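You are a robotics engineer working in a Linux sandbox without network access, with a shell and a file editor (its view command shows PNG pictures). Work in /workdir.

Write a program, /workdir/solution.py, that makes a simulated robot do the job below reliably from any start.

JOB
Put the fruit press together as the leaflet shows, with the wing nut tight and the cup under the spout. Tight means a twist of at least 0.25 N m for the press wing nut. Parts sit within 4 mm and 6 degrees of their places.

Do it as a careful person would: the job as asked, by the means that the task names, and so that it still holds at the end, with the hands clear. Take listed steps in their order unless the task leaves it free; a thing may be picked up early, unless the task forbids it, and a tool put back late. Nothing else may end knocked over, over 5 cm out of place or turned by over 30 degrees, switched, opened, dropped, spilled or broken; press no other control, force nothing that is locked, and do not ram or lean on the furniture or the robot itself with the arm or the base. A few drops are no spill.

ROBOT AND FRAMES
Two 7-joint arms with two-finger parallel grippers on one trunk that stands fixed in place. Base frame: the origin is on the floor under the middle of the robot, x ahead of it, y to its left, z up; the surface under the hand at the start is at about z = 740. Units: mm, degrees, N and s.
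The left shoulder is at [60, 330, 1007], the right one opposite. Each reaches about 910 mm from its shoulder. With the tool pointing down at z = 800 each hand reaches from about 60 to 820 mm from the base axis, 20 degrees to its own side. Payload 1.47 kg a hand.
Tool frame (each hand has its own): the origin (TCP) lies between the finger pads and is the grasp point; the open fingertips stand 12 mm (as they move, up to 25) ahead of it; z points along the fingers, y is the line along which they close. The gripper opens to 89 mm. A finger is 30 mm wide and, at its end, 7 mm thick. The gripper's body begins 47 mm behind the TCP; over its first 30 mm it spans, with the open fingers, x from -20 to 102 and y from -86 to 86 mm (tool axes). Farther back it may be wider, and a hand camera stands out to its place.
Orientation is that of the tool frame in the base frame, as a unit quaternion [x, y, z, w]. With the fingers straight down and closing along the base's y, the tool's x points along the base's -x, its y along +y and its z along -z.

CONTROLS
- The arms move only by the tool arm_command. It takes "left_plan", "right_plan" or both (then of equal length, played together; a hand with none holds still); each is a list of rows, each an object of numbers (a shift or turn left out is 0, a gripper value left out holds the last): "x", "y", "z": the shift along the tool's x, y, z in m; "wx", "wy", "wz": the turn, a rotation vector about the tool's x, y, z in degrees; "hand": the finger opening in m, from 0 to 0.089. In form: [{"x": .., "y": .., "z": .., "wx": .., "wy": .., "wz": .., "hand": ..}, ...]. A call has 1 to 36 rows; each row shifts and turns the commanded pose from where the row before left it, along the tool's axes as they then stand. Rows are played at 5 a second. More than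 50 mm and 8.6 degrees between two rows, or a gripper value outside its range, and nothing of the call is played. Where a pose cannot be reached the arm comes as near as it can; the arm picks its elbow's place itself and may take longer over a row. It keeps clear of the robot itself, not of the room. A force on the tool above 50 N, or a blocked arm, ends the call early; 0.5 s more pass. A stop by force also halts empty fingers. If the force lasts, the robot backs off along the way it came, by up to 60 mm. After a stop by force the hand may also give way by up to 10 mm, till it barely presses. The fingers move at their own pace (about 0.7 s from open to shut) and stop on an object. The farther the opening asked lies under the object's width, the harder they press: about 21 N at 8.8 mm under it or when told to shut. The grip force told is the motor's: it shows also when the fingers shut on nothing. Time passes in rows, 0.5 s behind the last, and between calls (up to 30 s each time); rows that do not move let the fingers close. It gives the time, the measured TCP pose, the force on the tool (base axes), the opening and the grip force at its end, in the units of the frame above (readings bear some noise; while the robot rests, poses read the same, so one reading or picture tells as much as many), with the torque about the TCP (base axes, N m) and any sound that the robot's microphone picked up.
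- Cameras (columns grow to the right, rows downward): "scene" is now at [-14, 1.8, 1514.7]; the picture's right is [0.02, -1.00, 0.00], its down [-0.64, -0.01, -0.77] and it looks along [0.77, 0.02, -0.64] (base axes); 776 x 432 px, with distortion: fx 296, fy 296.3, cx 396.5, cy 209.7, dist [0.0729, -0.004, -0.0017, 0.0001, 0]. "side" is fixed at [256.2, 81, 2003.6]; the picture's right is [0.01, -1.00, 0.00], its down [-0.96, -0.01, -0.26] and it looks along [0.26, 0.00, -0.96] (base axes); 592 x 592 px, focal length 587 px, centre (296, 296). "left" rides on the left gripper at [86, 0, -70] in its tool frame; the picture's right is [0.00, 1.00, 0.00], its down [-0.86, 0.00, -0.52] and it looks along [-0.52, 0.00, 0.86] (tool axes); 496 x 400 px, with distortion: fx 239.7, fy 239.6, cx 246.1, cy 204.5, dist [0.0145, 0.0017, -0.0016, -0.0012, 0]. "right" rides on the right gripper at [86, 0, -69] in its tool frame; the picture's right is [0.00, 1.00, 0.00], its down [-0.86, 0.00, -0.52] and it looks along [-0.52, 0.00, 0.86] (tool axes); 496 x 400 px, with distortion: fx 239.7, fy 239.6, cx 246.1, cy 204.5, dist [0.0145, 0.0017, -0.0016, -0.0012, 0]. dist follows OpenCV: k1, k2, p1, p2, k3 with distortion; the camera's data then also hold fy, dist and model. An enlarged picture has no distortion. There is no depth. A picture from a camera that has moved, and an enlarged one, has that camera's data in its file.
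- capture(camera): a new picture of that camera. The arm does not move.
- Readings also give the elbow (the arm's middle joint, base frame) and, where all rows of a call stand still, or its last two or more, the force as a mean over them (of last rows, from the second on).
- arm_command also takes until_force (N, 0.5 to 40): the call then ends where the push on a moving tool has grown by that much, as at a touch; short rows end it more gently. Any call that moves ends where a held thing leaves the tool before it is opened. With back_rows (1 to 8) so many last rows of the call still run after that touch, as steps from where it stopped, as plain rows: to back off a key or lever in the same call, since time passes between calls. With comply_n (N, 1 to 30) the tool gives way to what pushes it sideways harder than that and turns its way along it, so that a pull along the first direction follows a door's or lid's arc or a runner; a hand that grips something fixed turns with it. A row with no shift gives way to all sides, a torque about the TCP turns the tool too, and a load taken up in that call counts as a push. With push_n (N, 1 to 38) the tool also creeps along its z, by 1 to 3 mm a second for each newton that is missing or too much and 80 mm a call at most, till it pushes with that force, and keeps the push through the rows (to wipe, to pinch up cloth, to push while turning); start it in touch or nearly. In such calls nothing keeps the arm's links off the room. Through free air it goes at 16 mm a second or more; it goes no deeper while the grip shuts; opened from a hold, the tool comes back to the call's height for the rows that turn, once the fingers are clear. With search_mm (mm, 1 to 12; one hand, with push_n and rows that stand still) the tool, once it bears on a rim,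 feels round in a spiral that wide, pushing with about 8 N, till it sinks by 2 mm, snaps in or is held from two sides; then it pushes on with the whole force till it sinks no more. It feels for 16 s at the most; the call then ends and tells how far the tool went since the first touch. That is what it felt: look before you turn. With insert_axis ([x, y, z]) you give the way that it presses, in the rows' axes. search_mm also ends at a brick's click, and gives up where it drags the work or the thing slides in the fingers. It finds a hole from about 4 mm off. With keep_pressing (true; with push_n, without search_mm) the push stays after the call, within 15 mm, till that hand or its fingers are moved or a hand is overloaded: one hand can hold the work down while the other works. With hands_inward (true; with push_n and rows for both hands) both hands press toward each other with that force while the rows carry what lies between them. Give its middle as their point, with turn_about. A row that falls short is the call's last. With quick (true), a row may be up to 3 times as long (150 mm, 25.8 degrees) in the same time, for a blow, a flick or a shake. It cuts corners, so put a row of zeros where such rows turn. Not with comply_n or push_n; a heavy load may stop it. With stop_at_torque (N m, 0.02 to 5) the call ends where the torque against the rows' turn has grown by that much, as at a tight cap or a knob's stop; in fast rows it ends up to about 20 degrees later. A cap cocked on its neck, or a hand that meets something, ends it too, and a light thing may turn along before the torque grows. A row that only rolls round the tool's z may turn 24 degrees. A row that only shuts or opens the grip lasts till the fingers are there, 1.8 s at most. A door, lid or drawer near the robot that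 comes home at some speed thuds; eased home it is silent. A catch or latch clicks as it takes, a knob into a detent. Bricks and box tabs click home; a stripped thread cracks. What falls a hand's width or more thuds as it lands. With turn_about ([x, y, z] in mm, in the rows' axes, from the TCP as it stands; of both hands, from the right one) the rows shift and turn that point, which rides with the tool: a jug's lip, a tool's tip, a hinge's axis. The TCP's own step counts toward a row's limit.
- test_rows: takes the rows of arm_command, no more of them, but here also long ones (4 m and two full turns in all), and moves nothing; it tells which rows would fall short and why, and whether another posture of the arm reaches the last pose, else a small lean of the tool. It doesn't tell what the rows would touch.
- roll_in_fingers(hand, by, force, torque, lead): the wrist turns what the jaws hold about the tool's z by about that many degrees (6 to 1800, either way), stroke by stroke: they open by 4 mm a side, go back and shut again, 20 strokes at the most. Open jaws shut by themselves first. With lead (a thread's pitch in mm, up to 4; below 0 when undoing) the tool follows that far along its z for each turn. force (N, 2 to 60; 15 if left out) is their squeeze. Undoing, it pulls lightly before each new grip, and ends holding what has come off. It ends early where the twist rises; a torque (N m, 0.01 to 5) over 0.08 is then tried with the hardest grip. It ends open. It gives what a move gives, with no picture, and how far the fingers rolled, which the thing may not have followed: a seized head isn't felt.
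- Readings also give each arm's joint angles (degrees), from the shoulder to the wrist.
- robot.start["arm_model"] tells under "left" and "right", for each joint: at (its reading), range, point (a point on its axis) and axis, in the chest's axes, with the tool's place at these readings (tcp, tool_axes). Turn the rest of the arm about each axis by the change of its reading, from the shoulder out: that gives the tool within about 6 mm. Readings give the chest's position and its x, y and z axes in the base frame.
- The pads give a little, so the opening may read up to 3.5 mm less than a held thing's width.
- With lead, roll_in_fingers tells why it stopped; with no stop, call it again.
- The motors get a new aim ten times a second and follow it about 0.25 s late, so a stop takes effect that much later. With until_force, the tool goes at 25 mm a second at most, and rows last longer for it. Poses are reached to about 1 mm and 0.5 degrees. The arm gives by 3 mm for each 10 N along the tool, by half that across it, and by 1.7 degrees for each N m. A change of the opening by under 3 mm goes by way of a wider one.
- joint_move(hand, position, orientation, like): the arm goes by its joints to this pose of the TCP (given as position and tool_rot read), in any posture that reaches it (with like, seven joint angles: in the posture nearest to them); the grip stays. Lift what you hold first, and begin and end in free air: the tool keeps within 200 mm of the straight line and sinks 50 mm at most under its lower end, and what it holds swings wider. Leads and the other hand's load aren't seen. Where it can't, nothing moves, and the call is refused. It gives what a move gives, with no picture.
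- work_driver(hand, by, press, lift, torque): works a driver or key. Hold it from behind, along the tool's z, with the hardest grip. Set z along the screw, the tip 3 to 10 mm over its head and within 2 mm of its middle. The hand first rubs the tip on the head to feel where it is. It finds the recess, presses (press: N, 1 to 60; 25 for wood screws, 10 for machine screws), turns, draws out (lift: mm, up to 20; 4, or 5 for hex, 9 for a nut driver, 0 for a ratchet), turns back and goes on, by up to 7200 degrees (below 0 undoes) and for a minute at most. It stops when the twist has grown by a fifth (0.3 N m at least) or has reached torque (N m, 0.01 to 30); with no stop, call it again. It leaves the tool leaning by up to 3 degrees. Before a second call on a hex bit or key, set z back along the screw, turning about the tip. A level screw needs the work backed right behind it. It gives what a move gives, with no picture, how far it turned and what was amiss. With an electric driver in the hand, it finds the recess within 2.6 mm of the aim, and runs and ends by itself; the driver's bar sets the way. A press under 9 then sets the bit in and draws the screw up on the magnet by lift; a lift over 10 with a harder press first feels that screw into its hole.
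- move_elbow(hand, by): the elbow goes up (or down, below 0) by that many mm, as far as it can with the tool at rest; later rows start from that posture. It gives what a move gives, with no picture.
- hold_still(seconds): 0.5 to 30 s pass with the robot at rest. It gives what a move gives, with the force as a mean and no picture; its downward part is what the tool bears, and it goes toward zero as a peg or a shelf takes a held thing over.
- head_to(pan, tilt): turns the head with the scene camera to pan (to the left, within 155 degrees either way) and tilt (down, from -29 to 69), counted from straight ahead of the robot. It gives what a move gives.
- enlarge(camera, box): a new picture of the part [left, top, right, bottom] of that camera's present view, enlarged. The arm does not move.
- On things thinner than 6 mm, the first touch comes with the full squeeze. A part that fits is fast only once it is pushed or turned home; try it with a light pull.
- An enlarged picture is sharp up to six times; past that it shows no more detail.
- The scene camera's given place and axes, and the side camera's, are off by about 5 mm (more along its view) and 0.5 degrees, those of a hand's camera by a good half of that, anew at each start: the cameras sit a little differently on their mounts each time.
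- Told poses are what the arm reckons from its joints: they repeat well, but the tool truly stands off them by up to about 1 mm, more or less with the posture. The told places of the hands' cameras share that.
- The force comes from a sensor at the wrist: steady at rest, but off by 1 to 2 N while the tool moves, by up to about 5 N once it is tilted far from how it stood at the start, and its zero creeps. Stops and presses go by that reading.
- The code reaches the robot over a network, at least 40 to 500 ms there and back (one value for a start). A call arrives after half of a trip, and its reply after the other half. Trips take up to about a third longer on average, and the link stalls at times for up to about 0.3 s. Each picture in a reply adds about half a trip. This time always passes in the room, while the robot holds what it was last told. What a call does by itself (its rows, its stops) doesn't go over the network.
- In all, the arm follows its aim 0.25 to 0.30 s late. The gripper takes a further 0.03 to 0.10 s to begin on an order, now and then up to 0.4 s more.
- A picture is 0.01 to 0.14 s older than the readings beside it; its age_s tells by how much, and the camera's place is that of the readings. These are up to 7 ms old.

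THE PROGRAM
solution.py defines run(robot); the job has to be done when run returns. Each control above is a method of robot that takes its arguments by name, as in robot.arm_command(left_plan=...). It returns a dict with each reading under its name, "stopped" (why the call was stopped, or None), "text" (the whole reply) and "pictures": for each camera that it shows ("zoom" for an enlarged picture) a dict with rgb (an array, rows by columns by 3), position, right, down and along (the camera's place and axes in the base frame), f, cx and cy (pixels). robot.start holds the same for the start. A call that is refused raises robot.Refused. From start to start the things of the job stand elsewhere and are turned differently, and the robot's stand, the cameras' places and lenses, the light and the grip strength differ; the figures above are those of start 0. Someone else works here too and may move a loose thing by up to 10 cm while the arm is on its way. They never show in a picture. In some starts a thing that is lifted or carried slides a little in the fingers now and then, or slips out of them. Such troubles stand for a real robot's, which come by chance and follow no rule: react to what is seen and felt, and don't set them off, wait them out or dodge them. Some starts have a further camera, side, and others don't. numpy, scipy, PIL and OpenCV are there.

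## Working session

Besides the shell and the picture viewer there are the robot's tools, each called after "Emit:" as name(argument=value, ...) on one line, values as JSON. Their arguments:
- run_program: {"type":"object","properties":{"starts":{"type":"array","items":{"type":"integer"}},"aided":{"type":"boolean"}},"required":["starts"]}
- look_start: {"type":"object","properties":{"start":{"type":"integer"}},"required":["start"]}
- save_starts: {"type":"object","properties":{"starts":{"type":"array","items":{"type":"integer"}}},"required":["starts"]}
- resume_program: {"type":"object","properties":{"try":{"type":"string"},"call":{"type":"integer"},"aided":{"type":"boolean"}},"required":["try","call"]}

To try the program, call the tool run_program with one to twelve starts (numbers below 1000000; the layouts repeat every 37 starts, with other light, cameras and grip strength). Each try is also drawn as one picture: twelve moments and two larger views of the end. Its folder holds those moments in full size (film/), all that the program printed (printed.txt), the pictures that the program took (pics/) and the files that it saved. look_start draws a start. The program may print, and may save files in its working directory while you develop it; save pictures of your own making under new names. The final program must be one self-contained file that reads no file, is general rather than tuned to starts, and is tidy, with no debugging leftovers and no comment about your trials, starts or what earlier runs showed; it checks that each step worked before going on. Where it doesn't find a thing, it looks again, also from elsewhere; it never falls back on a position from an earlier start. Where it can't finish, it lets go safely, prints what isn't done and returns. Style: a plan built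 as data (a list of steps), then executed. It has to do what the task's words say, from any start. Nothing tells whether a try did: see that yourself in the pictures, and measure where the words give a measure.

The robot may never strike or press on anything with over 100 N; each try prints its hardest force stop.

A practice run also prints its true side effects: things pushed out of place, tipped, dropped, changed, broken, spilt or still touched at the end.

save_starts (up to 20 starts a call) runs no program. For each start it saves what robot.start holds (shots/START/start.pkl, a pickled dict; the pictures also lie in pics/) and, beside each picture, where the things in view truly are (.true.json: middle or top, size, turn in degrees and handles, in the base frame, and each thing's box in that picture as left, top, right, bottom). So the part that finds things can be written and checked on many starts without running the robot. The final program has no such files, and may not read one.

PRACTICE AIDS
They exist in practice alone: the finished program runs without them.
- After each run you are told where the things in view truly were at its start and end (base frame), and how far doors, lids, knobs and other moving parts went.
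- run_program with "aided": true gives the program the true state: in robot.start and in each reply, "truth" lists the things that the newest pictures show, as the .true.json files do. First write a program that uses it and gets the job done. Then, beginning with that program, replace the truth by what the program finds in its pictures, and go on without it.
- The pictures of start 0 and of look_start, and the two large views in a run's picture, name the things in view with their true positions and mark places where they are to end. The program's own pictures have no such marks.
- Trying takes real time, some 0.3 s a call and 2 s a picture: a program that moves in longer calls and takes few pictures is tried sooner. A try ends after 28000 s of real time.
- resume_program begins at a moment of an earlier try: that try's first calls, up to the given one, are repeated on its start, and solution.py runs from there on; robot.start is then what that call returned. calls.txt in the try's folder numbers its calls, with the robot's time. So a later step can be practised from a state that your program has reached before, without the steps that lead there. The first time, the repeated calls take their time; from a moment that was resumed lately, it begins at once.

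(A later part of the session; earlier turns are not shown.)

```bash
cd /workdir && cat src/e_bench.py
```

```text
# ---------------------------------------------------------------------------- finding things

@dataclass(eq=False)
class Part:
    """A loose part. A slat in the rack has a slot: its place in the rack's own frame. A stray is
    a part that is not standing where it should. The hand may come near the things it is amid."""
    kind: str
    placing: np.ndarray = None
    slot: tuple = None
    stray: bool = False
    amid: tuple = ()


SLOTS = [(x, y, 6.0) for y in (-66, 0, 66) for x in (-90, -30, 30, 90)]
PRESS_SOLIDS = ("board", "tray", "stack", "basket")


def around(place, radius, z):
    return circle(radius, z)[::3, :3] + at(place, 0)


def fit_press(views, rough):
    """The press's placing, the share of its edges found, and the mount of the views' camera."""
    for view in views:
        view.remount(np.zeros(6))
    rays = [(view, unit(at(tray, POCKET_TOP - 6) - view.eye))
            for view in views for tray in spot([view], SHAPES["tray"], rough, 40)[:1]]

    def misses(values):
        gaps = [np.cross(at(values, POCKET_TOP - 6) - view.eye - view.axes @ values[2:], ray) for view, ray in rays]
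        return np.concatenate([*gaps, values[2:] / 4, (values[:2] - rough[:2]) / 20])

    values = least_squares(misses, np.r_[rough[:2], 0, 0, 0]).x
    fits = []
    for spans in ((4, 2.5), (6, 4, 2.5), (9, 6, 4, 2.5)):
        guess, mount = placing_of(values, yaw=rough[3]), np.r_[values[2:], 0, 0, 0]
        guess, _, mount = fit(views, tray_outline, guess, (6, 6, 0, 4, 0, 0), spans, mount)
        fits.append(fit(views, ring_outline, guess, (4, 4, 0, 2, 0, 0), (3, 2, 1, 0.7), mount))
    return max(fits, key=lambda found: found[1])


class Bench:
    """Knows where the press and the loose parts are, and looks for them."""
    TABLE_HALF = np.array([330.0, 590.0])
    ROBOT_FRONT = 185.0

    def __init__(self, robot):
        self.link, self.room = Link(robot), Room(wall=-520.0)
        self.arms = left, right = [Arm(self.link, self.room, side) for side in ("left", "right")]
        left.other, right.other = right, left
        self.room.things.update(
            robot=[Prism((-20, 0), 1700, 60), *(Prism(arm.shoulder, 1000, 85) for arm in self.arms)],
            stack=[], basket=[],
            unseen=[Prism((700, 0), SPINDLE_TOP, half=(450, 1200))])
        self.press = self.head_mount = self.rack = None
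        self.wanted = {"plate": 1, "spacer": 3, "hoop": 1, "washer": 1, "nut": 1, "cup": 1}
        self.parts = [Part("slat", slot=slot) for slot in SLOTS]
        self.on_table, self.bare = [], []
        self.side = -80.0

    def loose(self, kind):
        return [part for part in self.parts if part.kind == kind and not part.stray]

    def strays(self):
        return [part for part in self.parts if part.stray]

    def put(self, part, placing):
        """Notes where a loose part stands."""
        part.placing = placing
        if part not in self.parts:
            self.parts.append(part)
        self.room.things[part] = [SHAPES[part.kind].solid(placing)]

    def forget(self, part):
        self.parts.remove(part)
        self.room.things.pop(part, None)

    def lose(self, part):
        """Notes that a part is no longer at its placing, but likely near it."""
        if part in self.parts:
            self.forget(part)
        self.parts.append(Part(part.kind, part.placing, stray=True))

    def in_rack(self, slot):
        return self.rack + np.r_[turn_of(self.rack) @ slot, 0, 0, 0]

    def like_rack(self, placing):
        """A placing of the rack, which looks the same from both ends, with the slots kept as they are counted."""
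        known = placing if self.rack is None else self.rack
        return placing_of(placing, yaw=known[3] + wrap(placing[3] - known[3], 180))

    def put_rack(self, placing):
        self.rack = placing = self.like_rack(placing)
        self.room.things["rack"] = [SHAPES["rack"].solid(placing)]
        for slat in self.parts:
            if slat.slot is not None:
                self.put(slat, self.in_rack(slat.slot))
                self.on_table.append(slat.placing[:2])

    def on_press(self, points):
        solids = [solid for name in PRESS_SOLIDS for solid in self.room.things[name]]
        return any(solid.distance(points).min() < 0 for solid in solids)

    def under_tray(self, part):
        points = SHAPES[part.kind].extent(part.placing)
        return ((length(points[:, :2] - self.press[:2]) < 101) & (points[:, 2] < TRAY_FLOOR - 12)).any()

    def on_to_table(self, place):
        """The nearest place that lies between the things seen on the table, and so on the table too."""
        low, high = np.min(self.on_table, axis=0) - 30, np.max([*self.on_table, self.press[:2] + 220], axis=0)
        return np.clip(place[:2], low, high)

    def free_places(self, shape):
        """Placings on the table, between the things seen on it, with room for the shape."""
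        low, high = np.min(self.on_table, axis=0), np.max(self.on_table, axis=0)
        places = np.array([(x, y, TABLE + 5) for x in np.arange(low[0], high[0], 40)
                           for y in np.arange(low[1], high[1], 40)])
        gaps = self.room.clearance(places[:, None], np.array([shape.radius]), ("table",))
        return [placing_of(place) for place in places[gaps > 20]]

    def use(self, arm):
        arm.other.park()
        if abs(arm.reading("joint angles")[2]) > 80:
            arm.park()
        return arm

    def by_distance(self, place):
        return sorted(self.arms, key=lambda arm: length(arm.shoulder[:2] - place[:2]))

    # ---- the press

    def overview(self, pan):
        for arm in self.arms:
            arm.park()
        self.link.call("head_to", pan=float(pan), tilt=55.0)
        return View(self.link.picture("scene"), self.head_mount)

    def set_press(self, placing):
        self.press = placing
        self.room.wall = min(placing[1] - 780, -520.0)
        self.room.things["spindle"] = [Prism(placing, SPINDLE_TOP, 7)]
        self.room.things["tray"] = [
            Prism(placing, POCKET_TOP, 100, bottom=TRAY_FLOOR - 12), Prism(placing, TRAY_FLOOR, 84),
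            Prism(placing[:3] + 115 * heading(placing[3]), POCKET_TOP - 8, half=(16, 13), yaw=placing[3])]
        self.room.things["board"] = [
            Prism(placing[:3] + 37.5 * heading(placing[3]), BOARD_TOP, half=(143, 105), yaw=placing[3])]

    def find_press(self):
        for pan in (0, 40, -40):
            view = self.overview(pan)
            for tray in spot([view], SHAPES["tray"], (600, 0), (400, 700)):
                close = View(self.link.picture("scene", view.box_round(around(tray, 220, BOARD_TOP))))
                for board in spot([close], SHAPES["board"], tray, 12):
                    for arm in self.arms:
                        arm.press = None
                    return self.set_press(placing_of(tray, yaw=board[3]))
        raise Trouble("the press is not in sight")

    def calibrate(self, arm):
        """Measures the press, and how the hand's camera is mounted, from three sides."""
        points = np.vstack([around(self.press, 100, POCKET_TOP), at(self.press, SPINDLE_TOP)])
        outward = bearing(self.press[:3] - arm.shoulder)
        views = []
        for turn, aside, z in ((-115, 0, 1020), (0, 85, 1070), (115, 0, 1020)):
            shift = aside * heading(outward + 90 * np.sign(wrap(self.press[3] - outward)))
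            self.use(arm).travel(arm.vantage(points, z, outward + turn, shift))
            views.append(arm.look(around(self.press, 115, POCKET_TOP)))
        placing, share, mount = fit_press(views, self.press)
        if share < 0.5:
            raise Trouble(f"the {arm.side} camera cannot make out the press")
        arm.press, arm.mount = placing, mount

    def measure_press(self):
        near, far = self.by_distance(self.press)
        if near.press is None:
            self.calibrate(near)
            self.set_press(near.press)
        if far.press is None and length(far.shoulder[:2] - self.press[:2]) < 830:
            self.calibrate(far)

    def follow_press(self):
        """Makes up for a small shift of the press, which stands loose on the table."""
        arm = self.use(self.by_distance(self.press)[0])
        points = around(self.press, 105, POCKET_TOP)
        arm.travel(arm.vantage(points, 1040, bearing(self.press[:3] - arm.shoulder)))
        placing, share = best_fit(arm.look(points), tray_outline, arm.press, (3, 3, 0, 2, 0, 0), (3, 2, 1),
                                  (-6, 0, 6))
        shift = placing - arm.press
        if share > 0.25 and length(shift) > 1.5:
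            for each in self.arms:
                each.press = None if each.press is None else each.press + shift
            self.set_press(arm.press)

    # ---- the loose things

    def survey(self):
        """Finds the leaflet, the rack and the parts on the table anew; each time the hands look from another side."""
        self.side = wrap(self.side + 80)
        whole = self.overview(bearing(self.press[:3]))
        if self.head_mount is None:
            for tray in spot([whole], SHAPES["tray"], self.press, 40)[:1]:
                self.head_mount = np.r_[(self.press - tray)[:3] @ whole.axes, 0, 0, 0]
                whole.remount(self.head_mount)
        for placing in spot([whole], SHAPES["leaflet"], self.press[:2] + (220, 0), (180, 350))[:1]:
            self.room.things["leaflet"] = [Leaflet(placing, placing[3])]
        views = []
        for side in (1, -1):
            corners = [(x, side * y, 0) for x in (-270, 300) for y in (0, self.TABLE_HALF[1])]
            box = whole.box_round(self.press[:3] + corners)
            views.append(View(self.link.picture("scene", box), self.head_mount))
        for part in [part for kind in self.wanted for part in self.loose(kind) if part.placing[2] == TABLE]:
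            self.forget(part)
        racks = self.spot_rack(views, self.press, self.TABLE_HALF)
        if racks and (self.rack is None or all(length((rack - self.rack)[:2]) > 30 for rack in racks)):
            self.put_rack(racks[0])
        if self.rack is None:
            raise Trouble("the rack is not in sight")
        self.room.things.pop("unseen", None)
        self.gather(views, self.press, self.TABLE_HALF, trusted=1.2)
        for place in self.press[:2] + list(itertools.product((-150, 160), (240, 460, 0, -240, -460))):
            if self.missing():
                with contextlib.suppress(Trouble):
                    self.gather([self.peek(place)], place, (180, 170))

    def spot_rack(self, views, centre, half):
        """Placings at which the views show the rack, the clearest first. The board has its colour too."""
        seen = [each for view in views for each in sightings(view, SHAPES["rack"], centre, half, apart=40)]
        return [placing for _, placing in sorted(seen, key=lambda each: -each[0])
                if not self.on_press(placed(rectangle(98, 66, 0), placing)[:, :3])][:3]

    def peek(self, place):
        """A wide picture from above of what the head may not see."""
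        arm = self.use(self.by_distance(place)[0])
        arm.travel(arm.vantage(around(place, 70, TABLE), 1010, bearing(at(place, 0) - arm.shoulder) + self.side), 89)
        return arm.look()

    def missing(self):
        found = [part.kind for part in self.parts if part in self.room.things]
        return [kind for kind, count in self.wanted.items() if found.count(kind) < count]

    def may_stand(self, kind, placing, eye):
        """Whether a part may stand here, be seen from this eye, and not be one that is known."""
        taken = [part.placing for part in self.parts if part in self.room.things]
        taken += [place for other, place in self.bare if other == kind]
        return (placing[0] > self.ROBOT_FRONT and all(length((placing - other)[:2]) > 35 for other in taken)
                and self.room.things["rack"][0].distance(placing[:3]) > 0
                and not self.on_press(np.linspace(at(placing, TABLE + SHAPES[kind].height), eye, 80)))

    def confirm(self, kind, placing):
        """The placing of a part as seen from close by; None if there is no such part."""
        arm = self.by_distance(placing)[0]
        with contextlib.suppress(Trouble):
            return self.measure(arm, SHAPES[kind], placing, bearing(placing[:3] - arm.shoulder) + self.side)
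        return None

    def gather(self, views, centre, half, trusted=math.inf):
        """Notes the missing parts that the views show; all but the trusted ones after a look from close by."""
        seen = [(score / SHAPES[kind].least_score, kind, placing) for kind in self.missing() for view in views
                for score, placing in sightings(view, SHAPES[kind], centre, half, strictness=0.6)]
        checks = 4
        for clearness, kind, placing in sorted(seen, key=lambda each: -each[0]):
            if checks and kind in self.missing() and self.may_stand(kind, placing, views[0].eye):
                checks -= clearness < trusted
                found = self.confirm(kind, placing) if clearness < trusted else placing
                if found is not None:
                    self.put(Part(kind), found)
                    self.on_table.append(found[:2])
        for part in self.strays():
            if len(self.loose(part.kind)) == self.wanted.get(part.kind):
                self.forget(part)

    def look_round(self, points, enlarged):
        """Pictures of the points from three sides."""
        arm, views = self.by_distance(points.mean(0))[0], []
        outward = bearing(points.mean(0) - arm.shoulder)
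        for turn in (-115, 0, 115):
            self.use(arm).travel(arm.vantage(points, max(1020, points[:, 2].max() + 70), outward + turn), 89)
            views.append(arm.look(points if enlarged else None))
        return views

    def known(self, kind):
        """The placings of the parts of this kind that have been seen, the slats in the press included."""
        seen = [part.placing for part in self.parts if part.kind == kind and part in self.room.things]
        return seen + [solid.place for solid in self.room.things["basket"] if kind == "slat" and any(solid.half)]

    def pale_things(self):
        """Points round each of the slats and spacers whose places are known."""
        things = [SHAPES[kind].extent(placing) for kind in ("slat", "spacer") for placing in self.known(kind)]
        return things + [np.vstack([around(solid.place, solid.radius, z) for z in (TRAY_FLOOR + 40, solid.top)])
                         for solid in self.room.things["stack"]]

    def inspect(self, kind, guess):
        """The placing of a part in any attitude as seen from three sides, and the share of its edges found."""
        points = SHAPES[kind].extent(guess)
        return BODIES[kind].fit(self.look_round(points + 15 * unit(points - points.mean(0)), True), guess)

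    def measure_stray(self, part, guess):
        """Takes a close look at where a stray may lie; tells whether it is there."""
        placing, share = self.inspect(part.kind, guess)
        ends = BODIES[part.kind].attitudes(placing)
        found = share > 0.6 and all(length((end - other)[:3]) > 6 for end in ends for other in self.known(part.kind))
        if found:
            self.put(part, ends[0])
        return found

    def find_stray(self, part, likely=()):
        """Looks for a stray where it was last, at likely placings and round about; tells whether it is found."""
        likely = [part.placing] if self.room.things.pop(part, None) else likely
        if any(self.measure_stray(part, guess) for guess in likely):
            return True
        for offset in (np.zeros(3), *(230 * heading(np.arange(0, 360, 60)))):
            place = self.on_to_table(part.placing[:3] + offset)
            with contextlib.suppress(Trouble):
                views = self.look_round(around(place, 75, BOARD_TOP), False)
                search = Search(views, BODIES[part.kind], self.room, self.pale_things())
                if any(self.measure_stray(part, guess) for guess in search.placings(place)):
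                    return True
        return False

    def locate_rack(self, arm):
        points = around(self.rack, 110, TABLE)
        self.use(arm).travel(arm.vantage(points, 1030, bearing(self.rack[:3] - arm.shoulder)))
        view, outline = arm.look(), partial(rack_outline, slots=[part.slot for part in self.parts if part.slot])
        fits = [best_fit(view, outline, self.like_rack(guess), (5, 5, 0, 3, 0, 0), (5, 3, 1.5), range(-16, 17, 8),
                         tolerance=1.0) for guess in (self.rack, *self.spot_rack([view], self.rack, 130))]
        placing, share = max(fits, key=lambda found: found[1])
        if share < 0.4:
            raise Trouble("the rack is not where it was")
        self.put_rack(placing)

    def measure(self, arm, shape, placing, yaw):
        """The placing of a thing as seen from close by; None if it is not about where expected."""
        top = placing[2] + shape.height
        points = around(placing, shape.radius + 18, top - 5)
        self.use(arm).travel(arm.vantage(points, top + 60 + shape.radius, yaw))
        view = arm.look(points)
        winged, shifts = len(shape.yaws) > 1, np.linspace(-7, 7, 5)
        grids = [(shifts, range(-12, 13, 6))] if winged else [((0,),), (shifts,)]
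        for guess, grid in itertools.product(spot([view], shape, placing, 16, placing[2], strictness=0.4), grids):
            placing, share = best_fit(view, shape.outline, guess, (3, 3, 0, 6 * winged, 0, 0), (3, 1.5, 0.8), *grid)
            if share > 0.5:
                return placing
        return None

    def locate(self, arm, part, yaw):
        """Measures a part, and follows it if it has been moved."""
        shape = SHAPES[part.kind]
        others, expected = [other.placing for other in self.parts if other is not part], part.placing
        for turn in (0, 0, 90):
            placing = self.measure(arm, shape, part.placing, yaw + turn)
            if placing is not None:
                return self.put(part, placing)
            for guess in spot([arm.look()], shape, part.placing, 130, strictness=0.7):
                if guess[0] > self.ROBOT_FRONT and all(length((guess - other)[:2]) > 35 for other in others):
                    self.put(part, guess)
                    break
        part.placing = expected
        self.bare.append((part.kind, expected))
        self.lose(part)
        raise Trouble(f"the {part.kind} is not where it was")

    def locate_mark(self, arm):
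        """Measures the cup's place anew, since tightening the nut can turn the press."""
        mark = placing_of(self.press[:3] + CUP_DISTANCE * heading(self.press[3]), BOARD_TOP)
        for turn, shift in ((0, 0), (50, -25), (-50, 25)):
            guess = moved(mark, shift * heading(self.press[3] + 90))
            placing = self.measure(arm, SHAPES["mark"], guess, self.press[3] + turn)
            if placing is not None:
                return placing
        raise Trouble("the cup's ring is not in sight")

    @staticmethod
    def offset(arm, kind, placing, shifts=(0,), least_share=0.3):
        """How far a thing under the hand is from this placing; infinite if it is not seen."""
        found, share = best_fit(arm.look(), SHAPES[kind].outline, placing, (2, 2, 0, 0, 0, 0), (3, 1.5), shifts)
        return length(found - placing) if share > least_share else math.inf

    @staticmethod
    def measure_slat(arm, placing):
        """The placing of the upright slat that is expected under the hand; None if there is none."""
        view = arm.look(np.vstack([around(placing, 28, placing[2] + z) for z in (55, 115)]))
        placing, share = best_fit(view, slat_outline, placing, (2, 2, 0, 0.7, 0.3, 0.3), (2, 1, 0.6),
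                                  np.linspace(-7.5, 7.5, 7))
        return placing if share > 0.6 else None
```

```bash
cd /workdir && cat src/f_job.py
```

```text
# ---------------------------------------------------------------------------- handling

NO_TILT = (0.0, 0.0, 0.0)
WIDE, NARROW = 24.0, 9.0


@dataclass
class Grip:
    """A hold on a part. The offset leads from the part's foot to the TCP: along the tool's
    heading, across it and up. The fingertips' lowest corner stands `low` over the foot. The skew
    leads from the part's heading to the tool's. The fingers come with `spare` more than the width
    and, if nothing stops them, go `plunge` deeper."""
    offset: np.ndarray
    lean: float
    width: float
    low: float
    skew: float = 0.0
    spare: float = WIDE
    plunge: float = 0.0
    risk: float = 0.0

    @property
    def opening(self):
        return min(self.width + self.spare, 89)

    def pose(self, foot, yaw, tilt=NO_TILT):
        along, across, up = self.offset
        position = foot[:3] + along * heading(yaw) + across * heading(yaw + 90) + up * UP
        return tipped(pose_of(position, yaw, self.lean), tilt, foot[:3])

    def measured(self, pose, foot):
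        """The hold as it has come out, with the tool at this pose on the upright part."""
        _, closing, pointing = axes_of(pose).T
        ahead, offset = np.cross(UP, closing), pose[:3] - foot[:3]
        return replace(self, offset=np.array([offset @ ahead, self.offset[1], offset[2]]),
                       lean=math.degrees(math.atan2(-pointing @ ahead, -pointing[2])))


# For each part: the width where it is gripped, the fingertips' height, the grip's places across.
HOLDS = {"plate": (50, 17, [0]), "spacer": (52, 4, [0]), "washer": (45, 2.5, [0]), "nut": (32.6, 3, [0]),
         "hoop": (27, 1.5, [70, -70]), "cup": (54, 27, [0]), "slat": (10, 99, [0])}
LEANS = (0, -12, -25, -38, 20, 32, 40)
RARE_LEANS = (-6, -18, -32, -45, -52, 10, 26, 46, 52)
PECKS = [(-2.5, 0), (2.5, 0), (0, -2), (0, 2), (-5, 0), (5, 0), (-2.5, 2), (2.5, -2), (-2.5, -2), (2.5, 2)]


def grips_for(kind, spare=WIDE, leans=LEANS):
    width, low, sides = HOLDS[kind]
    tip, grips = fingertip(width), []
    for lean, across in itertools.product(leans, sides):
        cos, sin, _ = heading(lean)
        along = tip * sin - np.clip(0.6 * lean, -12, 12) * max(cos, abs(sin))
        if kind == "slat":
            spread = 16 * abs(sin) / cos - min(32 * cos, 16 * cos / max(abs(sin), 0.01))
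            along = tip * sin - np.sign(lean) * (16 * cos + spread / 2)
        grips.append(Grip(np.array([along, across, low + tip * cos + 16 * abs(sin)]), lean, width, low, spare=spare))
    return grips


def side_grips(kind, leans):
    """Holds on a lying part. A slat is taken by its faces or edges, with a corner of the fingertips."""
    if kind != "slat":
        return grips_for(kind, 16, [*leans, *np.negative(leans)])
    grips, heights = [], (111, 104, 82, 60)
    for (width, skew), lean, sign, height in itertools.product(((10, 0), (29, 90)), leans, (1, -1), heights):
        tip, (cos, sin, _) = fingertip(width), heading(lean)
        offset = np.array([sign * (tip * sin + 16 * cos + 1), 0, height + tip * cos - 16 * sin])
        grips.append(Grip(offset, sign * lean, width, height - 32 * sin, skew, 11, 4.5, 12 * (height > 110)))
    return grips


def touches(points):
    """Poses in which the shut fingers have their lowest corner on one of the points."""
    poses = []
    for lean in (0, 20, -20, 38, -38, 50):
        tip, (cos, sin, _) = fingertip(0), heading(lean)
        grip = Grip(np.array([tip * sin - 16 * np.sign(lean) * cos, 0, tip * cos + 16 * abs(sin)]), lean, 0, 0)
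        poses += [grip.pose(point, yaw) for point in points for yaw in range(0, 360, 20)]
    return poses


@dataclass
class Target:
    """Where a part's foot is to go, through which shifts it gets there, with which yaws of the
    tool, what the hand may come near, how the part is tilted, how far it is turned there, and
    how far the hand may lean."""
    foot: np.ndarray
    shifts: list
    yaws: Sequence = range(0, 360, 10)
    ignore: tuple = ()
    tilt: Sequence = NO_TILT
    turn: float = 0.0
    most_lean: float = math.inf

    def rate(self, arm, grip):
        """The merit and the yaw of the most comfortable way there; below 0 there is none."""
        if abs(grip.lean) > self.most_lean:
            return -math.inf, 0.0
        stops = [(shift, 0.0) for shift in [0.0, *self.shifts]]
        stops += [(0.0, share * self.turn) for share in (0.5, 1) if self.turn]
        yaws = np.add(self.yaws, grip.skew)
        poses = np.array([grip.pose(self.foot, yaw, self.tilt) for yaw in yaws])
        yaws += (arm.unwound(poses) - poses)[:, 3]
        ways = np.array([[grip.pose(self.foot[:3] + shift, yaw + turn, self.tilt) for shift, turn in stops]
                         for yaw in yaws])
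        merit = arm.merit(ways, grip.opening, self.ignore)
        twist = np.abs(wrap(yaws + self.turn / 2 - bearing(self.foot[:3] - arm.shoulder)))
        best = np.argmax(np.where(merit > 0, merit + 10 - twist / 18, merit))
        return merit[best], yaws[best]


def place_of(part):
    """A part's own place, as a target for the hand."""
    foot, tilt = upright(part.placing)
    way_out = turn_of(part.placing) @ UP if length(tilt) < 35 else UP
    yaws = foot[3] + np.array([0, 180]) if part.kind in ("slat", "nut") else range(0, 360, 10)
    if part.kind == "slat":
        return Target(foot, [26 * way_out], yaws, (part,) if part.stray else (part, "spindle", "basket"), tilt)
    return Target(foot, [45 * way_out], yaws, (part, *part.amid), tilt)


def lies(part):
    """Whether the part lies on its side, and is of a kind that can be laid down so."""
    return part.kind in ("slat", "spacer", "washer", "cup") and length(upright(part.placing)[1]) > 30


@dataclass
class Hold:
    arm: Arm
    part: Part
    grip: Grip
    worth: float = 0.0
    awry: bool = False

    @property
    def kept(self):
        return -4.5 < self.arm.width - self.grip.width < 2.5


class Hands:
    """Takes parts up, carries them and sets them down."""

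    def __init__(self, bench):
        self.bench = bench
        self.hold = None
        self.blocked, self.tried, self.failed = [], [], []

    def holds(self, parts, target, spare=WIDE, leans=LEANS):
        """All holds that serve both the place of one of the parts and the target."""
        if len(parts) == 1:
            target = replace(target, ignore=(*target.ignore, *parts))
        for arm, grip in itertools.product(self.bench.arms, grips_for(parts[0].kind, spare, leans)):
            there = target.rate(arm, grip)[0]
            for part in parts if there > 0 else ():
                merit = min(there, place_of(part).rate(arm, grip)[0])
                if merit > 0:
                    cost = 0.7 * abs(grip.lean) + length(part.placing[:2] - arm.shoulder[:2]) / 25 + 6 * arm.parked
                    yield Hold(arm, part, grip, merit - cost - 60 * (self.failed.count(arm) // 2))

    def best_hold(self, parts, target):
        """The best hold, if there is any; where room is short, with a narrow opening or an unusual lean."""
        for spare, leans in ((WIDE, LEANS), (NARROW, LEANS + RARE_LEANS)):
            holds = list(self.holds(parts, target, spare, leans))
            if holds:
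                return max(holds, key=lambda hold: hold.worth)
        return None

    def within_reach(self, part, placing):
        """Whether a hand could take the part if it stood at this placing."""
        there = replace(part, placing=placing, amid=(part,))
        return not self.bench.under_tray(there) and self.best_hold([there], place_of(there)) is not None

    def choose(self, kind, target, stands=()):
        """A hold on a part of this kind that can bring it to the target.

        If there is none, the part is first moved to a place from which there is one.
        """
        parts = self.bench.loose(kind)
        if not parts:
            raise Trouble(f"no {kind} is at hand")
        return self.best_hold(parts, target) or self.relay(parts, target, stands)

    def fetch(self, kind, target, stands=()):
        hold = self.choose(kind, target, stands)
        self.take(hold)
        return hold.arm

    def stopovers(self, kind, near, stands=()):
        """Parts as they would stand at the places where one can be left, the nearest first."""
        groups = [[Part(kind, placing) for placing in self.bench.free_places(SHAPES[kind])]]
        if kind == "slat":
            groups = [[Part(kind, self.bench.in_rack(slot), slot) for slot in SLOTS],
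                      [Part(kind, placing) for placing in stands], *groups]
        taken = self.blocked + [part.placing for part in self.bench.loose("slat")]
        return [part for group in groups for part in sorted(group, key=lambda p: length(p.placing[:2] - near[:2]))
                if all(length((part.placing - other)[:2]) > 20 for other in taken)][:40]

    def relay(self, parts, target, stands):
        kind = parts[0].kind
        for stopover in self.stopovers(kind, (parts[0].placing[:2] + target.foot[:2]) / 2 - (100, 0), stands):
            first = self.best_hold(parts, place_of(stopover))
            second = first and self.best_hold([stopover], target)
            if second:
                self.take(first)
                self.set_down(stopover)
                return second
        raise Trouble(f"no hand can bring the {kind} to the press")

    def berth(self, hold, stopovers, least_merit=10.0):
        """The first of the stopovers that this hold can bring its part to, if there is any."""
        return next((each for each in stopovers if place_of(each).rate(hold.arm, hold.grip)[0] > least_merit), None)

    def put_back(self):
        """Leaves the held part at a safe place near to where it came from, or else just there."""
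        hold, part = self.hold, self.hold.part
        stopovers = [each for each in self.stopovers(part.kind, part.placing) if not (each.slot and hold.awry)]
        beds = self.beds(part) if lies(part) else ()
        self.set_down(self.berth(hold, itertools.chain(stopovers, beds), 2) or part)

    def stray_holds(self, part, grips, best_lean):
        """The holds that can take a stray up by either end; the best first, but those tried before last."""
        holds = []
        for placing, arm, grip in itertools.product(BODIES[part.kind].attitudes(part.placing), self.bench.arms, grips):
            end = replace(part, placing=levelled(placing) if grip.plunge else placing)
            closing = turn_of(end.placing) @ heading(grip.skew + 90)
            merit = place_of(end).rate(arm, grip)[0]
            if merit > 0 and not (grip.plunge and abs(closing[2]) > 0.1):
                cost = abs(abs(grip.lean) - best_lean) / 4 + length(placing[:2] - arm.shoulder[:2]) / 40
                cost += grip.risk + 30 * self.tried.count((arm, grip.lean, grip.low))
                holds.append(Hold(arm, end, grip, min(merit, 14) - cost))
        return sorted(holds, key=lambda hold: -hold.worth)

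    def beds(self, part):
        """The part as it would lie in the open, where a hand can stand it up; the nearest first."""
        shape = SHAPES[part.kind]
        places = [place for place in self.bench.free_places(replace(shape, radius=max(50, shape.height / 2 + 18)))
                  if all(length((place - other)[:2]) > 70 for other in self.blocked)]
        on_edge = part.kind == "slat" and abs(turn_of(part.placing)[2, 0]) > 0.7
        rise, *angles = (shape.half[0], 89.99, 0) if on_edge else (shape.half[1] or shape.radius, 0, 90)
        for place in sorted(places, key=lambda place: length((place - part.placing)[:2]))[:20]:
            for yaw in range(90, 270 if BODIES[part.kind].reversible else 450, 30):
                middle = np.r_[place[:2], TABLE + rise, yaw, angles]
                bed = Part(part.kind, moved(middle, -shape.height / 2 * turn_of(middle) @ UP), stray=True)
                if self.way_up(bed, side_grips(part.kind, (40, 52)), 40, least_worth=-4):
                    yield from (replace(bed, placing=end) for end in BODIES[part.kind].attitudes(bed.placing))

    def way_up(self, part, grips, best_lean, least_worth=-math.inf):
        """A hold on a stray and the stopover at which that can stand it up, if there are any."""
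        for hold in self.stray_holds(part, grips, best_lean):
            stopover = hold.worth > least_worth and self.berth(hold, self.stopovers(part.kind, part.placing))
            if stopover:
                return hold, stopover
        return None

    def way_out(self, part):
        """A hold from above on a lying part and the bed that it can bring it to, if there are any."""
        for hold in self.stray_holds(part, side_grips(part.kind, (40, 52, 64, 77, 90)), 90)[:6]:
            bed = self.berth(hold, self.beds(hold.part))
            if bed:
                return hold, bed
        return None

    def way_for(self, part):
        """A hold on a stray and the stopover or bed that it can bring it to, if there are any."""
        if self.bench.under_tray(part):
            return None
        way = self.way_up(part, grips_for(part.kind) + grips_for(part.kind, NARROW), 0)
        if not way and lies(part):
            return self.way_up(part, side_grips(part.kind, (28, 40, 52, 62)), 40) or self.way_out(part)
        return way

    def drags(self, part):
        """Arms with the ways of their shut fingers that draw a part aside; the shortest first."""
        bench, points = self.bench, part.placing[:3] + BODIES[part.kind].inside @ turn_of(part.placing).T
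        skin = SHAPES[part.kind].extent(part.placing)[:, 2].max() - points[:, 2].max()
        tops = [point + skin * UP for point in points
                if not any(length((other - point)[:2]) < other[2] - point[2] - 5 for other in points)]
        options = []
        for arm in bench.arms:
            poses = arm.unwound(touches(tops))
            ways = np.stack([poses - np.c_[45 * axes_of(poses)[..., 2], np.zeros((len(poses), 3))], poses], 1)
            merit = arm.merit(ways, 0)
            wear = [100 * self.tried.count((arm, pose[4])) for pose in poses]
            order = np.argsort(length(poses[:, :3] - points.mean(0)) / 4 - merit + wear)
            options.append((arm, ways[order[merit[order] > 0]][:80]))
        least = min(1.0, bench.room.clearance(points[None], np.zeros(len(points)), ("tray",))[0] - 1)
        outward = bearing(points.mean(0) - bench.press[:3])
        for distance, angle in itertools.product((50, 85, 130), sorted(range(-120, 121, 12), key=abs)):
            shift = distance * heading(outward + angle)
            track = np.linspace(points, points + shift, 8)
            end = track[-1].mean(0)[:2]
            if bench.room.clearance(track, np.zeros(len(points)), ("tray",)).min() > least \
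                    and (bench.on_to_table(end) == end).all():
                for arm, ways in options:
                    ways = np.hstack([ways[:, :1], np.linspace(ways[:, 1], moved(ways[:, 1], shift), 3, axis=1)])
                    merit = arm.merit(ways, 0) if len(ways) else []
                    yield from ((arm, way) for way in ways[np.argsort(merit)[-1:]] if np.max(merit) > 0)

    def way_aside(self, part):
        """A drag after which a hand can take the stray up, or else the longest, if there is any."""
        drag = None
        for drag in self.drags(part):
            if self.way_for(replace(part, placing=moved(part.placing, 0.8 * (drag[1][-1] - drag[1][1])[:3]))):
                break
        return drag

    def draw_aside(self, part, arm, way):
        """Presses the fingertips on a stray and draws it along."""
        gate, touch, _, end = way
        self.tried.append((arm, touch[4]))
        self.bench.use(arm).travel(gate, 0)
        self.bench.lose(part)
        if arm.feel(touch + 0.4 * (touch - gate), 3):
            arm.wipe((end - touch)[:3], 5)
        arm.move(arm.aim + gate - touch)

    def rescue(self, part):
        """Stands a stray up at a free place, or brings it into the open; tells whether a hand got at it."""
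        solids = self.bench.room.things.pop(part)
        way = self.way_for(part)
        aside = not way and self.way_aside(part)
        self.bench.room.things[part] = solids
        if way:
            hold, stopover = way
            part.placing, hold.part = hold.part.placing, part
            self.tried.append((hold.arm, hold.grip.lean, hold.grip.low))
            if stopover.slot:
                self.bench.locate_rack(hold.arm)
                stopover.placing = self.bench.in_rack(stopover.slot)
            self.take(hold)
            self.set_down(stopover)
            self.tried.clear()
        elif aside:
            self.draw_aside(part, *aside)
        return bool(way or aside)

    def reseat(self, part, placing):
        """Lifts a stray that has fallen into its place, and seats it there with care."""
        home = Part(part.kind, placing, stray=part.kind != "slat", amid=("tray", "stack"))
        self.bench.forget(part)
        hold = self.best_hold([home], place_of(home))
        self.bench.put(home, placing)
        if hold:
            self.take(hold)
            self.set_down(home)
        self.bench.forget(home)

    def set_down(self, stopover):
        self.blocked.append(stopover.placing)
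        self.hold.awry = True
        seat, grip, slat = self.bring(place_of(stopover)), self.hold.grip, stopover.kind == "slat"
        self.insert(seat, 3, 12 if slat else 30)
        self.blocked.pop()
        self.bench.put(stopover, moved(stopover.placing, at(self.hold.arm.aim - seat, 0)))
        self.release(9 if slat else 20, SHAPES[stopover.kind].height - grip.low + 12)

    def approach(self, hold):
        """Takes the open hand to just over the part; gives the pose in which to grip it."""
        arm, part, grip = self.bench.use(hold.arm), hold.part, hold.grip
        if part.kind != "slat" and not part.stray:
            self.bench.locate(arm, part, place_of(part).rate(arm, grip)[1])
        source = place_of(part)
        merit, yaw = source.rate(arm, grip)
        if merit <= 0:
            raise Trouble(f"the {part.kind} has moved out of the hand's reach")
        goal, way_out = grip.pose(source.foot, yaw, source.tilt), unit(source.shifts[-1])
        hand = goal[:3] + hand_points(grip.width) @ axes_of(goal).T
        rise = (SHAPES[part.kind].extent(part.placing) @ way_out).max() - (hand @ way_out).min() + 9
        arm.travel(moved(goal, rise * way_out), grip.opening)
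        if part.stray:
            return goal
        if part.kind == "slat":
            yaw += self.sight_slat(arm, part)
        elif self.bench.offset(arm, part.kind, part.placing) > 3:
            raise Trouble(f"the {part.kind} has been moved")
        return grip.pose(part.placing, yaw)

    def take(self, hold, rise=None):
        self.failed.append(hold.arm)
        goal = self.approach(hold)
        arm, part, grip, source = hold.arm, hold.part, hold.grip, place_of(hold.part)
        gate, opening = arm.aim.copy(), arm.opening
        if arm.feel(moved(goal, -grip.plunge * UP), 4):
            if (arm.pose - goal)[:3] @ unit(source.shifts[-1]) > (-2 if grip.plunge else 3):
                arm.move(gate)
                if part.kind == "slat" and not part.stray:
                    self.bench.lose(part)
                raise Trouble(f"the fingers met something on their way to the {part.kind}")
            arm.move(moved(arm.pose, (1.2 if grip.plunge else 3) * UP))
        arm.grip(0)
        if not hold.kept:
            self.bench.lose(part)
            arm.grip(opening)
            arm.move(gate)
            raise Trouble(f"the fingers missed the {part.kind}")
        hold.grip = grip.measured(tipped(arm.pose, -source.tilt, source.foot[:3]), source.foot)
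        arm.load = (SHAPES[part.kind].extent(part.placing) - arm.pose[:3]) @ axes_of(arm.pose)
        self.hold, self.failed = hold, []
        self.bench.forget(part)
        arm.move(moved(goal, (rise or length(source.shifts[-1])) * UP))
        self.check_hold()

    def sight_slat(self, arm, slat):
        """Corrects a slat's placing by a look from just above; gives the change of its yaw."""
        expected, placing = slat.placing, self.bench.measure_slat(arm, slat.placing)
        if placing is None:
            self.bench.locate_rack(arm)
            if length((slat.placing - expected)[:2]) < 5:
                self.bench.lose(slat)
            raise Trouble("the slat is not where it was")
        if slat.slot is not None:
            self.bench.put_rack(moved(self.bench.rack, at(placing - self.bench.in_rack(slat.slot), 0)))
        slat.placing = np.r_[placing[:3] + turn_of(placing) @ (105 * UP) - 105 * UP, placing[3], 0, 0]
        return placing[3] - expected[3]

    def check_hold(self):
        if not self.hold.kept:
            raise Trouble(f"the {self.hold.part.kind} slipped out of the fingers")

    def bring(self, target):
        """Carries the held part to the target's last shift; gives the pose at the target."""
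        arm, grip = self.hold.arm, self.hold.grip
        seat = grip.pose(target.foot, target.rate(arm, grip)[1], target.tilt)
        arm.travel(moved(seat, target.shifts[-1]))
        self.check_hold()
        return seat

    def lower(self, seat, force, step=5.0):
        """Lowers the held part till it rests on something; gives its height over the seat."""
        arm, before = self.hold.arm, math.inf
        while True:
            arm.feel(np.r_[seat[:2], seat[2] - 4.5, arm.aim[3:]], force, step)
            self.check_hold()
            height = arm.pose[2] - seat[2]
            if height < 2 or height > before - 2:
                return height
            before = height

    def insert(self, seat, force, slack):
        """Lowers the held part to its seat, and tries round for the way in if it lands on a rim."""
        arm, kind, start = self.hold.arm, self.hold.part.kind, self.hold.arm.aim.copy()
        height = self.lower(seat, force)
        for along, across in PECKS if kind == "slat" else ():
            if height >= slack:
                place = seat[:3] + along * heading(seat[3]) + across * heading(seat[3] + 90)
                above = np.r_[arm.aim[:2], seat[2] + height + 3, arm.aim[3:]]
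                arm.move(above, np.r_[place[:2], above[2:]])
                height = self.lower(np.r_[place, seat[3:]], force)
        if height >= slack and kind != "slat":
            arm.search(force, 7)
            height = self.lower(np.r_[arm.aim[:2], seat[2:]], force)
        if not -3.5 < height < slack:
            arm.move(np.r_[arm.aim[:2], start[2:]], step=10)
            raise Trouble(f"the {kind} does not find its seat")

    def release(self, spare, rise):
        arm, grip = self.hold.arm, self.hold.grip
        arm.grip(grip.width + min(spare, grip.spare))
        arm.load, self.hold = NO_LOAD, None
        arm.move(moved(arm.aim, rise * UP))

    def empty(self):
        """Leaves the hands empty: what they still hold is put back, what they have lost is noted."""
        if self.hold is None:
            return
        self.hold.arm.grip(0)
        if self.hold.kept:
            return self.put_back()
        self.bench.lose(Part(self.hold.part.kind, self.hold.arm.pose))
        self.release(9, 30 * (self.hold.arm.aim[2] < 1000))


class Fork:
    """The open fingers on both sides of the nut's hub, where they can drive its wings round."""
    OPENING, HEIGHT, LIFT = 46.0, 993.0, 42.0
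    PLAY = 46.0

    def __init__(self, arm, press):
        self.arm, self.middle = arm, at(press, self.HEIGHT)
        self.last = bearing(self.middle - arm.shoulder) - 90
        self.placed = False
        for slant in (0, 3, 6, 9, 12):
            self.tilt = slant * heading(self.last)
            if arm.ease(self.pose(self.last, self.LIFT)[None])[0] > 6:
                break

    def pose(self, yaw, lift=0.0):
        middle = self.middle + lift * UP
        return tipped(pose_of(middle, yaw), self.tilt, middle)

    def roll(self, start, end, step, lift=0.0):
        return [self.pose(yaw, lift) for yaw in (start, *sweep(start, end, step), end)]

    def straddle(self, wings):
        """Comes down between the wings, as far back as the wrist allows; tells whether it got there."""
        arm = self.arm
        first = self.last + 60 + (wings - self.PLAY / 2 - self.last - 60) % 180
        if self.placed:
            arm.arrive(arm.play(self.roll(arm.aim[3], first, 23, self.LIFT)))
        else:
            arm.travel(self.pose(first, self.LIFT), self.OPENING)
        self.placed = not arm.feel(self.pose(first), 6, step=10)
        if not self.placed:
            arm.move(self.pose(first, self.LIFT))
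        return self.placed

    def drive(self, free, torque):
        """Makes one stroke, quickly while the nut runs free; tells whether it resists with this torque."""
        arm, idle = self.arm, self.arm.twist
        brake = np.clip(arm.aim[3] - self.PLAY / 2 - free, self.last, arm.aim[3])
        seated = arm.play(self.roll(arm.aim[3], brake, 16) + self.roll(brake, self.last, 3), stop_at_torque=0.3)
        while seated and arm.twist - idle < torque and arm.aim[3] > self.last - 55:
            arm.play(self.roll(arm.aim[3], arm.aim[3] - 4, 2))
        return arm.twist - idle >= torque

    def back_off(self):
        """Turns back till the fingers stand clear of the wings."""
        self.arm.play(self.roll(self.arm.aim[3], self.arm.aim[3] + 12, 6))

    def leave(self):
        yaw = self.arm.aim[3] + 12
        self.arm.move(self.pose(yaw), self.pose(yaw, self.LIFT))
```

```bash
cd /workdir && cat src/g_steps.py
```

```text
# ---------------------------------------------------------------------------- the steps

class Job:
    """The steps of the job. Each may be called again after trouble, and then does what is left."""
    FIRST_TURN = 130.0
    FREE_RUN = 2100.0
    TIGHT = 0.55

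    def __init__(self, robot):
        self.bench = Bench(robot)
        self.room, self.hands = self.bench.room, Hands(self.bench)
        self.stack_top = TRAY_FLOOR
        self.empty_pockets = list(range(12))
        self.wings = self.mark = None
        self.nut_turned = 0.0

    def press_for(self, arm):
        """The press as this arm has measured it."""
        return self.bench.press if arm.press is None else arm.press

    def recover(self, attempt):
        """Empties the hands and retrieves strays. After repeated trouble, it looks round anew."""
        self.hands.empty()
        if self.bench.rack is None or not (self.bench.strays() or attempt > 1):
            return
        if self.stack_top == TRAY_FLOOR and not self.bench.strays():
            self.bench.find_press()
        self.bench.measure_press()
        if self.stack_top > TRAY_FLOOR:
            self.bench.follow_press()
        for part in [part for part in self.bench.strays() if self.bench.find_stray(part, self.seats_by(part))]:
            self.retrieve(part)
        if attempt > 1 or self.bench.missing():
            self.bench.survey()

    def seats_by(self, part):
        """The seats that a lost part was so near to that it may have fallen into them."""
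        seats = {"slat": [self.pocket(self.bench.press, index) for index in self.empty_pockets],
                 "hoop": [placing_of(self.bench.press, HOOP_FOOT)], "cup": [] if self.mark is None else [self.mark]}
        return [seat for seat in seats.get(part.kind, ()) if length((seat - part.placing)[:2]) < 30]

    def retrieve(self, part):
        """Seats a stray that has fallen into its own place, and makes any other usable."""
        press, (foot, tilt) = self.bench.press, upright(part.placing)
        foot[2] = next((z for z in (TABLE, BOARD_TOP) if abs(foot[2] - z) < 3), foot[2])
        pockets = [index for index in self.empty_pockets if length((foot - self.pocket(press, index))[:3]) < 5]
        if part.kind == "slat" and pockets and length(tilt) < 6:
            self.hands.reseat(part, self.pocket(press, pockets[0]))
            self.note_slat(pockets[0])
        elif part.kind in ("plate", "spacer", "washer") and length(foot[:3] - at(press, self.stack_top)) < 7:
            self.hands.reseat(part, placing_of(press, self.stack_top))
            self.note_threaded(part.kind)
        elif part.kind != "slat" and length(tilt) < max(3.5, math.degrees(3 / SHAPES[part.kind].radius)) \
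                and self.hands.within_reach(part, foot):
            top = part.placing[:3] + SHAPES[part.kind].height * turn_of(part.placing) @ UP
            self.bench.forget(part)
            self.bench.put(Part(part.kind), np.r_[top[:2], foot[2:]])
        else:
            for _ in range(3):
                reached, part = self.hands.rescue(part), self.bench.parts[-1]
                if not (reached and part.stray and self.bench.find_stray(part)):
                    break

    def look_around(self):
        if self.bench.rack is None:
            self.bench.find_press()
        self.bench.measure_press()
        self.bench.survey()
        if self.bench.missing():
            raise Trouble(f"not in sight: {', '.join(self.bench.missing())}")

    def thread(self, kind, left):
        """Puts a plate, spacer or washer over the spindle, so that so many of its kind are left."""
        def target(press):
            return Target(at(press, self.stack_top), [(SPINDLE_TOP + 14 - self.stack_top) * UP],
                          ignore=("tray", "stack"))

        if self.bench.wanted[kind] > left:
            arm = self.hands.fetch(kind, target(self.bench.press))
            self.hands.insert(self.hands.bring(target(self.press_for(arm))), 8, 20)
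            self.note_threaded(kind)
            self.hands.release(20, SPINDLE_TOP + 30 - self.stack_top)

    def note_threaded(self, kind):
        self.stack_top += SHAPES[kind].height
        self.bench.wanted[kind] -= 1
        self.room.things["stack"] = [Prism(self.bench.press, self.stack_top, 26)]

    # ---- the slats

    @staticmethod
    def pocket(press, index):
        """The placing of a slat in this pocket, counted anticlockwise from the spout."""
        out = press[3] + 30 * index
        return placing_of(press[:3] + POCKET_RADIUS * heading(out), TRAY_FLOOR, out + 90)

    def pocket_target(self, press, index, slant, gate=(0, 0, 0)):
        """The way into a pocket, from a gate: outward, along and up from just over its mouth."""
        placing, above = self.pocket(press, index), (POCKET_TOP + 14 - TRAY_FLOOR) * UP
        along = heading(placing[3])
        shift = gate[0] * heading(placing[3] - 90) + gate[1] * along + gate[2] * UP
        return Target(placing[:3], [above, above + shift], placing[3] + np.array([0, 180]),
                      ("spindle", "stack", "basket"), -slant * along)

    def slant_for(self, index):
        """How far a slat has to lean inward for a hand to reach this pocket."""
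        for slant in (0.0, 2.0, 4.0):
            target = self.pocket_target(self.bench.press, index, slant)
            holds = itertools.product(self.bench.arms, grips_for("slat"))
            if any(target.rate(arm, grip)[0] > 2 for arm, grip in holds):
                return slant
        return 6.0

    def next_pocket(self):
        """Of the present half of the ring, the first pocket that the fewest slats can reach."""
        def choice(index):
            target = self.pocket_target(self.bench.press, index, self.slant_for(index))
            return len({hold.part for hold in self.hands.holds(self.bench.loose("slat"), target)})

        return min((index for index in self.empty_pockets if index // 6 == self.empty_pockets[0] // 6), key=choice)

    def stand_slat(self, left):
        """Stands a slat in a pocket, so that so many pockets are left empty."""
        if len(self.empty_pockets) <= left:
            return
        if not self.bench.loose("slat"):
            raise Trouble("no slat is at hand")
        if len(self.empty_pockets) == 12:
            self.bench.locate_rack(self.bench.by_distance(self.bench.rack)[0])
        index = self.next_pocket()
        slant = self.slant_for(index)
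        stands = [self.pocket(self.bench.press, other) for other in self.empty_pockets if other != index]
        arm = self.hands.fetch("slat", self.pocket_target(self.bench.press, index, slant), stands)
        press, grip = self.press_for(arm), self.hands.hold.grip
        for gate in ((0, 0, 100), (10, 34, 0), (10, -34, 0), (38, 0, 0), (0, 0, 0)):
            target = self.pocket_target(press, index, slant, gate)
            merit, yaw = target.rate(arm, grip)
            if merit > 0 and arm.clearance(grip.pose(target.foot + target.shifts[-1], yaw, target.tilt)[None])[0] > 9:
                break
        seat = self.hands.bring(target)
        if arm.feel(moved(seat, target.shifts[0]), 4):
            arm.move(moved(seat, target.shifts[-1]))
            raise Trouble("the slat meets something on its way to the pocket")
        self.hands.insert(seat, 6, 14)
        self.hands.release(9, 28)
        if self.bench.measure_slat(arm, self.pocket(press, index)) is None:
            self.bench.lose(Part("slat", self.pocket(press, index)))
            raise Trouble("the slat does not stand in its pocket")
        self.note_slat(index)

    def note_slat(self, index):
        self.empty_pockets.remove(index)
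        self.room.things["basket"].append(SHAPES["slat"].solid(self.pocket(self.bench.press, index)))

    def fit_hoop(self):
        def target(press):
            return Target(at(press, HOOP_FOOT), [(SPINDLE_TOP + 16 - HOOP_FOOT) * UP],
                          ignore=("spindle", "stack", "basket"), most_lean=5)

        arm = self.hands.fetch("hoop", target(self.bench.press))
        self.hands.insert(self.hands.bring(target(self.press_for(arm))), 10, 9)
        self.hands.release(9, 60)
        seat = placing_of(self.bench.press, HOOP_FOOT)
        placing, share = self.bench.inspect("hoop", seat)
        if share < 0.4 or placing[2] > HOOP_FOOT + 3.5 or length(upright(placing)[1]) > 3:
            self.bench.lose(Part("hoop", placing))
            raise Trouble("the hoop does not sit on the slats")
        self.bench.wanted["hoop"] = 0
        self.room.things["basket"] = [SHAPES["hoop"].solid(seat)]

    # ---- the wing nut

    def start_nut(self):
        """Sets the nut on the spindle and turns it till it holds against a pull."""
        def target(press):
            return Target(at(press, NUT_START), [18 * UP], ignore=("spindle", "stack"), turn=-self.FIRST_TURN)

        if not self.bench.wanted["nut"]:
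            return
        arm = self.hands.fetch("nut", target(self.bench.press))
        press, grip = self.press_for(arm), self.hands.hold.grip
        seat = self.hands.bring(target(press))
        for searched in (False, True):
            arm.feel(moved(seat, -4 * UP), 4, step=2.5)
            if searched:
                arm.search(6, 6)
            self.hands.check_hold()
            foot = at(press[:2] + (arm.aim - seat)[:2], arm.pose[2] - grip.offset[2] - 1.5)
            poses = [grip.pose(foot - turn * PITCH / 360 * UP, seat[3] - turn)
                     for turn in np.linspace(0, self.FIRST_TURN, 18)]
            jammed = arm.play(poses, stop_at_torque=0.3)
            if not jammed and arm.feel(moved(arm.aim, 7 * UP), 5, step=2):
                self.wings, self.nut_turned = arm.aim[3], self.FIRST_TURN
                self.bench.wanted["nut"] = 0
                self.room.things["nut"] = [Prism(press, NUT_START + SHAPES["nut"].height, SHAPES["nut"].radius)]
                return self.hands.release(14, Fork.LIFT)
            arm.play([moved(pose, 3 * UP) for pose in poses[::-1] if pose[3] >= arm.aim[3]] + [moved(seat, 8 * UP)])
        arm.move(moved(seat, 18 * UP))
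        raise Trouble("the nut does not take on the thread")

    def tighten_nut(self):
        """Drives the nut down, half a turn a stroke, and turns it tight."""
        arm = self.bench.use(self.bench.by_distance(self.bench.press)[0])
        fork, tight = Fork(arm, self.press_for(arm)), False
        for _ in range(20):
            if not fork.straddle(self.wings):
                self.wings += 90
                continue
            wings = arm.aim[3] + fork.PLAY / 2
            tight = fork.drive(self.FREE_RUN - self.nut_turned, self.TIGHT)
            self.wings = arm.aim[3] + fork.PLAY
            self.nut_turned += wings - self.wings
            fork.back_off()
            if tight:
                break
        fork.leave()
        if not tight:
            raise Trouble("the nut does not get tight")
        if self.nut_turned < (NUT_START - NUT_SEAT - 3) / PITCH * 360:
            raise Trouble("the nut jams before it is down")

    # ---- the cup

    def set_cup(self):
        """Sets the cup on the board before the spout and slides it under."""
        out = heading(self.bench.press[3])

        def target(foot):
            return Target(at(foot, BOARD_TOP), [24 * out, 24 * out + 30 * UP], ignore=("board",))

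        hold = self.hands.choose("cup", target(self.bench.press[:3] + CUP_DISTANCE * out))
        arm = hold.arm
        if self.mark is not None and length((hold.part.placing - self.mark)[:2]) < 20:
            hold.part.stray = True
            self.hands.take(hold, 1.2)
        else:
            self.mark = self.bench.locate_mark(arm)
            self.hands.take(hold)
            self.hands.lower(moved(self.hands.bring(target(self.mark)), 24 * out), 2, step=2.5)
            arm.move(np.r_[arm.aim[:2], arm.pose[2] + 1.2, arm.aim[3:]])
        seat = np.r_[hold.grip.pose(self.mark, arm.aim[3])[:2], arm.aim[2:]]
        if arm.feel(seat, 4):
            self.hands.check_hold()
            arm.move(moved(seat, 24 * out), moved(seat, 24 * out + 30 * UP))
            raise Trouble("the cup does not go under the spout")
        arm.feel(moved(seat, -4 * UP), 2, step=1.5)
        self.hands.release(24, 40)
        if self.bench.offset(arm, "cup", self.mark, (-6, 0, 6), 0.4) > 2.5:
            self.bench.lose(Part("cup", self.mark))
            raise Trouble("the cup is not on its ring")
        self.room.things["cup"] = [SHAPES["cup"].solid(self.mark)]

    def clear_hands(self):
        self.hands.empty()
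        for arm in self.bench.arms:
            arm.park()


# ---------------------------------------------------------------------------- the plan

@dataclass
class Step:
    name: str
    action: Callable
    arguments: tuple = ()


PLAN = [
    Step("find the press and its parts", Job.look_around),
    Step("put the pressing plate on the spindle", Job.thread, ("plate", 0)),
    *(Step(f"put spacer {number} on the spindle", Job.thread, ("spacer", 3 - number)) for number in (1, 2, 3)),
    *(Step(f"stand slat {number} in its pocket", Job.stand_slat, (12 - number,)) for number in range(1, 13)),
    Step("fit the hoop over the slats", Job.fit_hoop),
    Step("put the washer on the spindle", Job.thread, ("washer", 0)),
    Step("start the wing nut", Job.start_nut),
    Step("tighten the wing nut", Job.tighten_nut),
    Step("slide the cup under the spout", Job.set_cup),
]
LAST_STEP = Step("take the hands away", Job.clear_hands)
ATTEMPTS = 10


def carry_out(job, step):
    for attempt in range(ATTEMPTS):
        try:
            if attempt:
                job.recover(attempt)
            step.action(job, *step.arguments)
            return True
        except Exception as trouble:  # after any failure the hands still have to let go safely
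            print(f"{step.name}: {trouble}")
    return False


def run(robot):
    job = Job(robot)
    left = list(itertools.dropwhile(lambda step: carry_out(job, step), PLAN))
    if not carry_out(job, LAST_STEP):
        left.append(LAST_STEP)
    print("Not done: " + "; ".join(step.name for step in left) if left else "The press is put together.")
```

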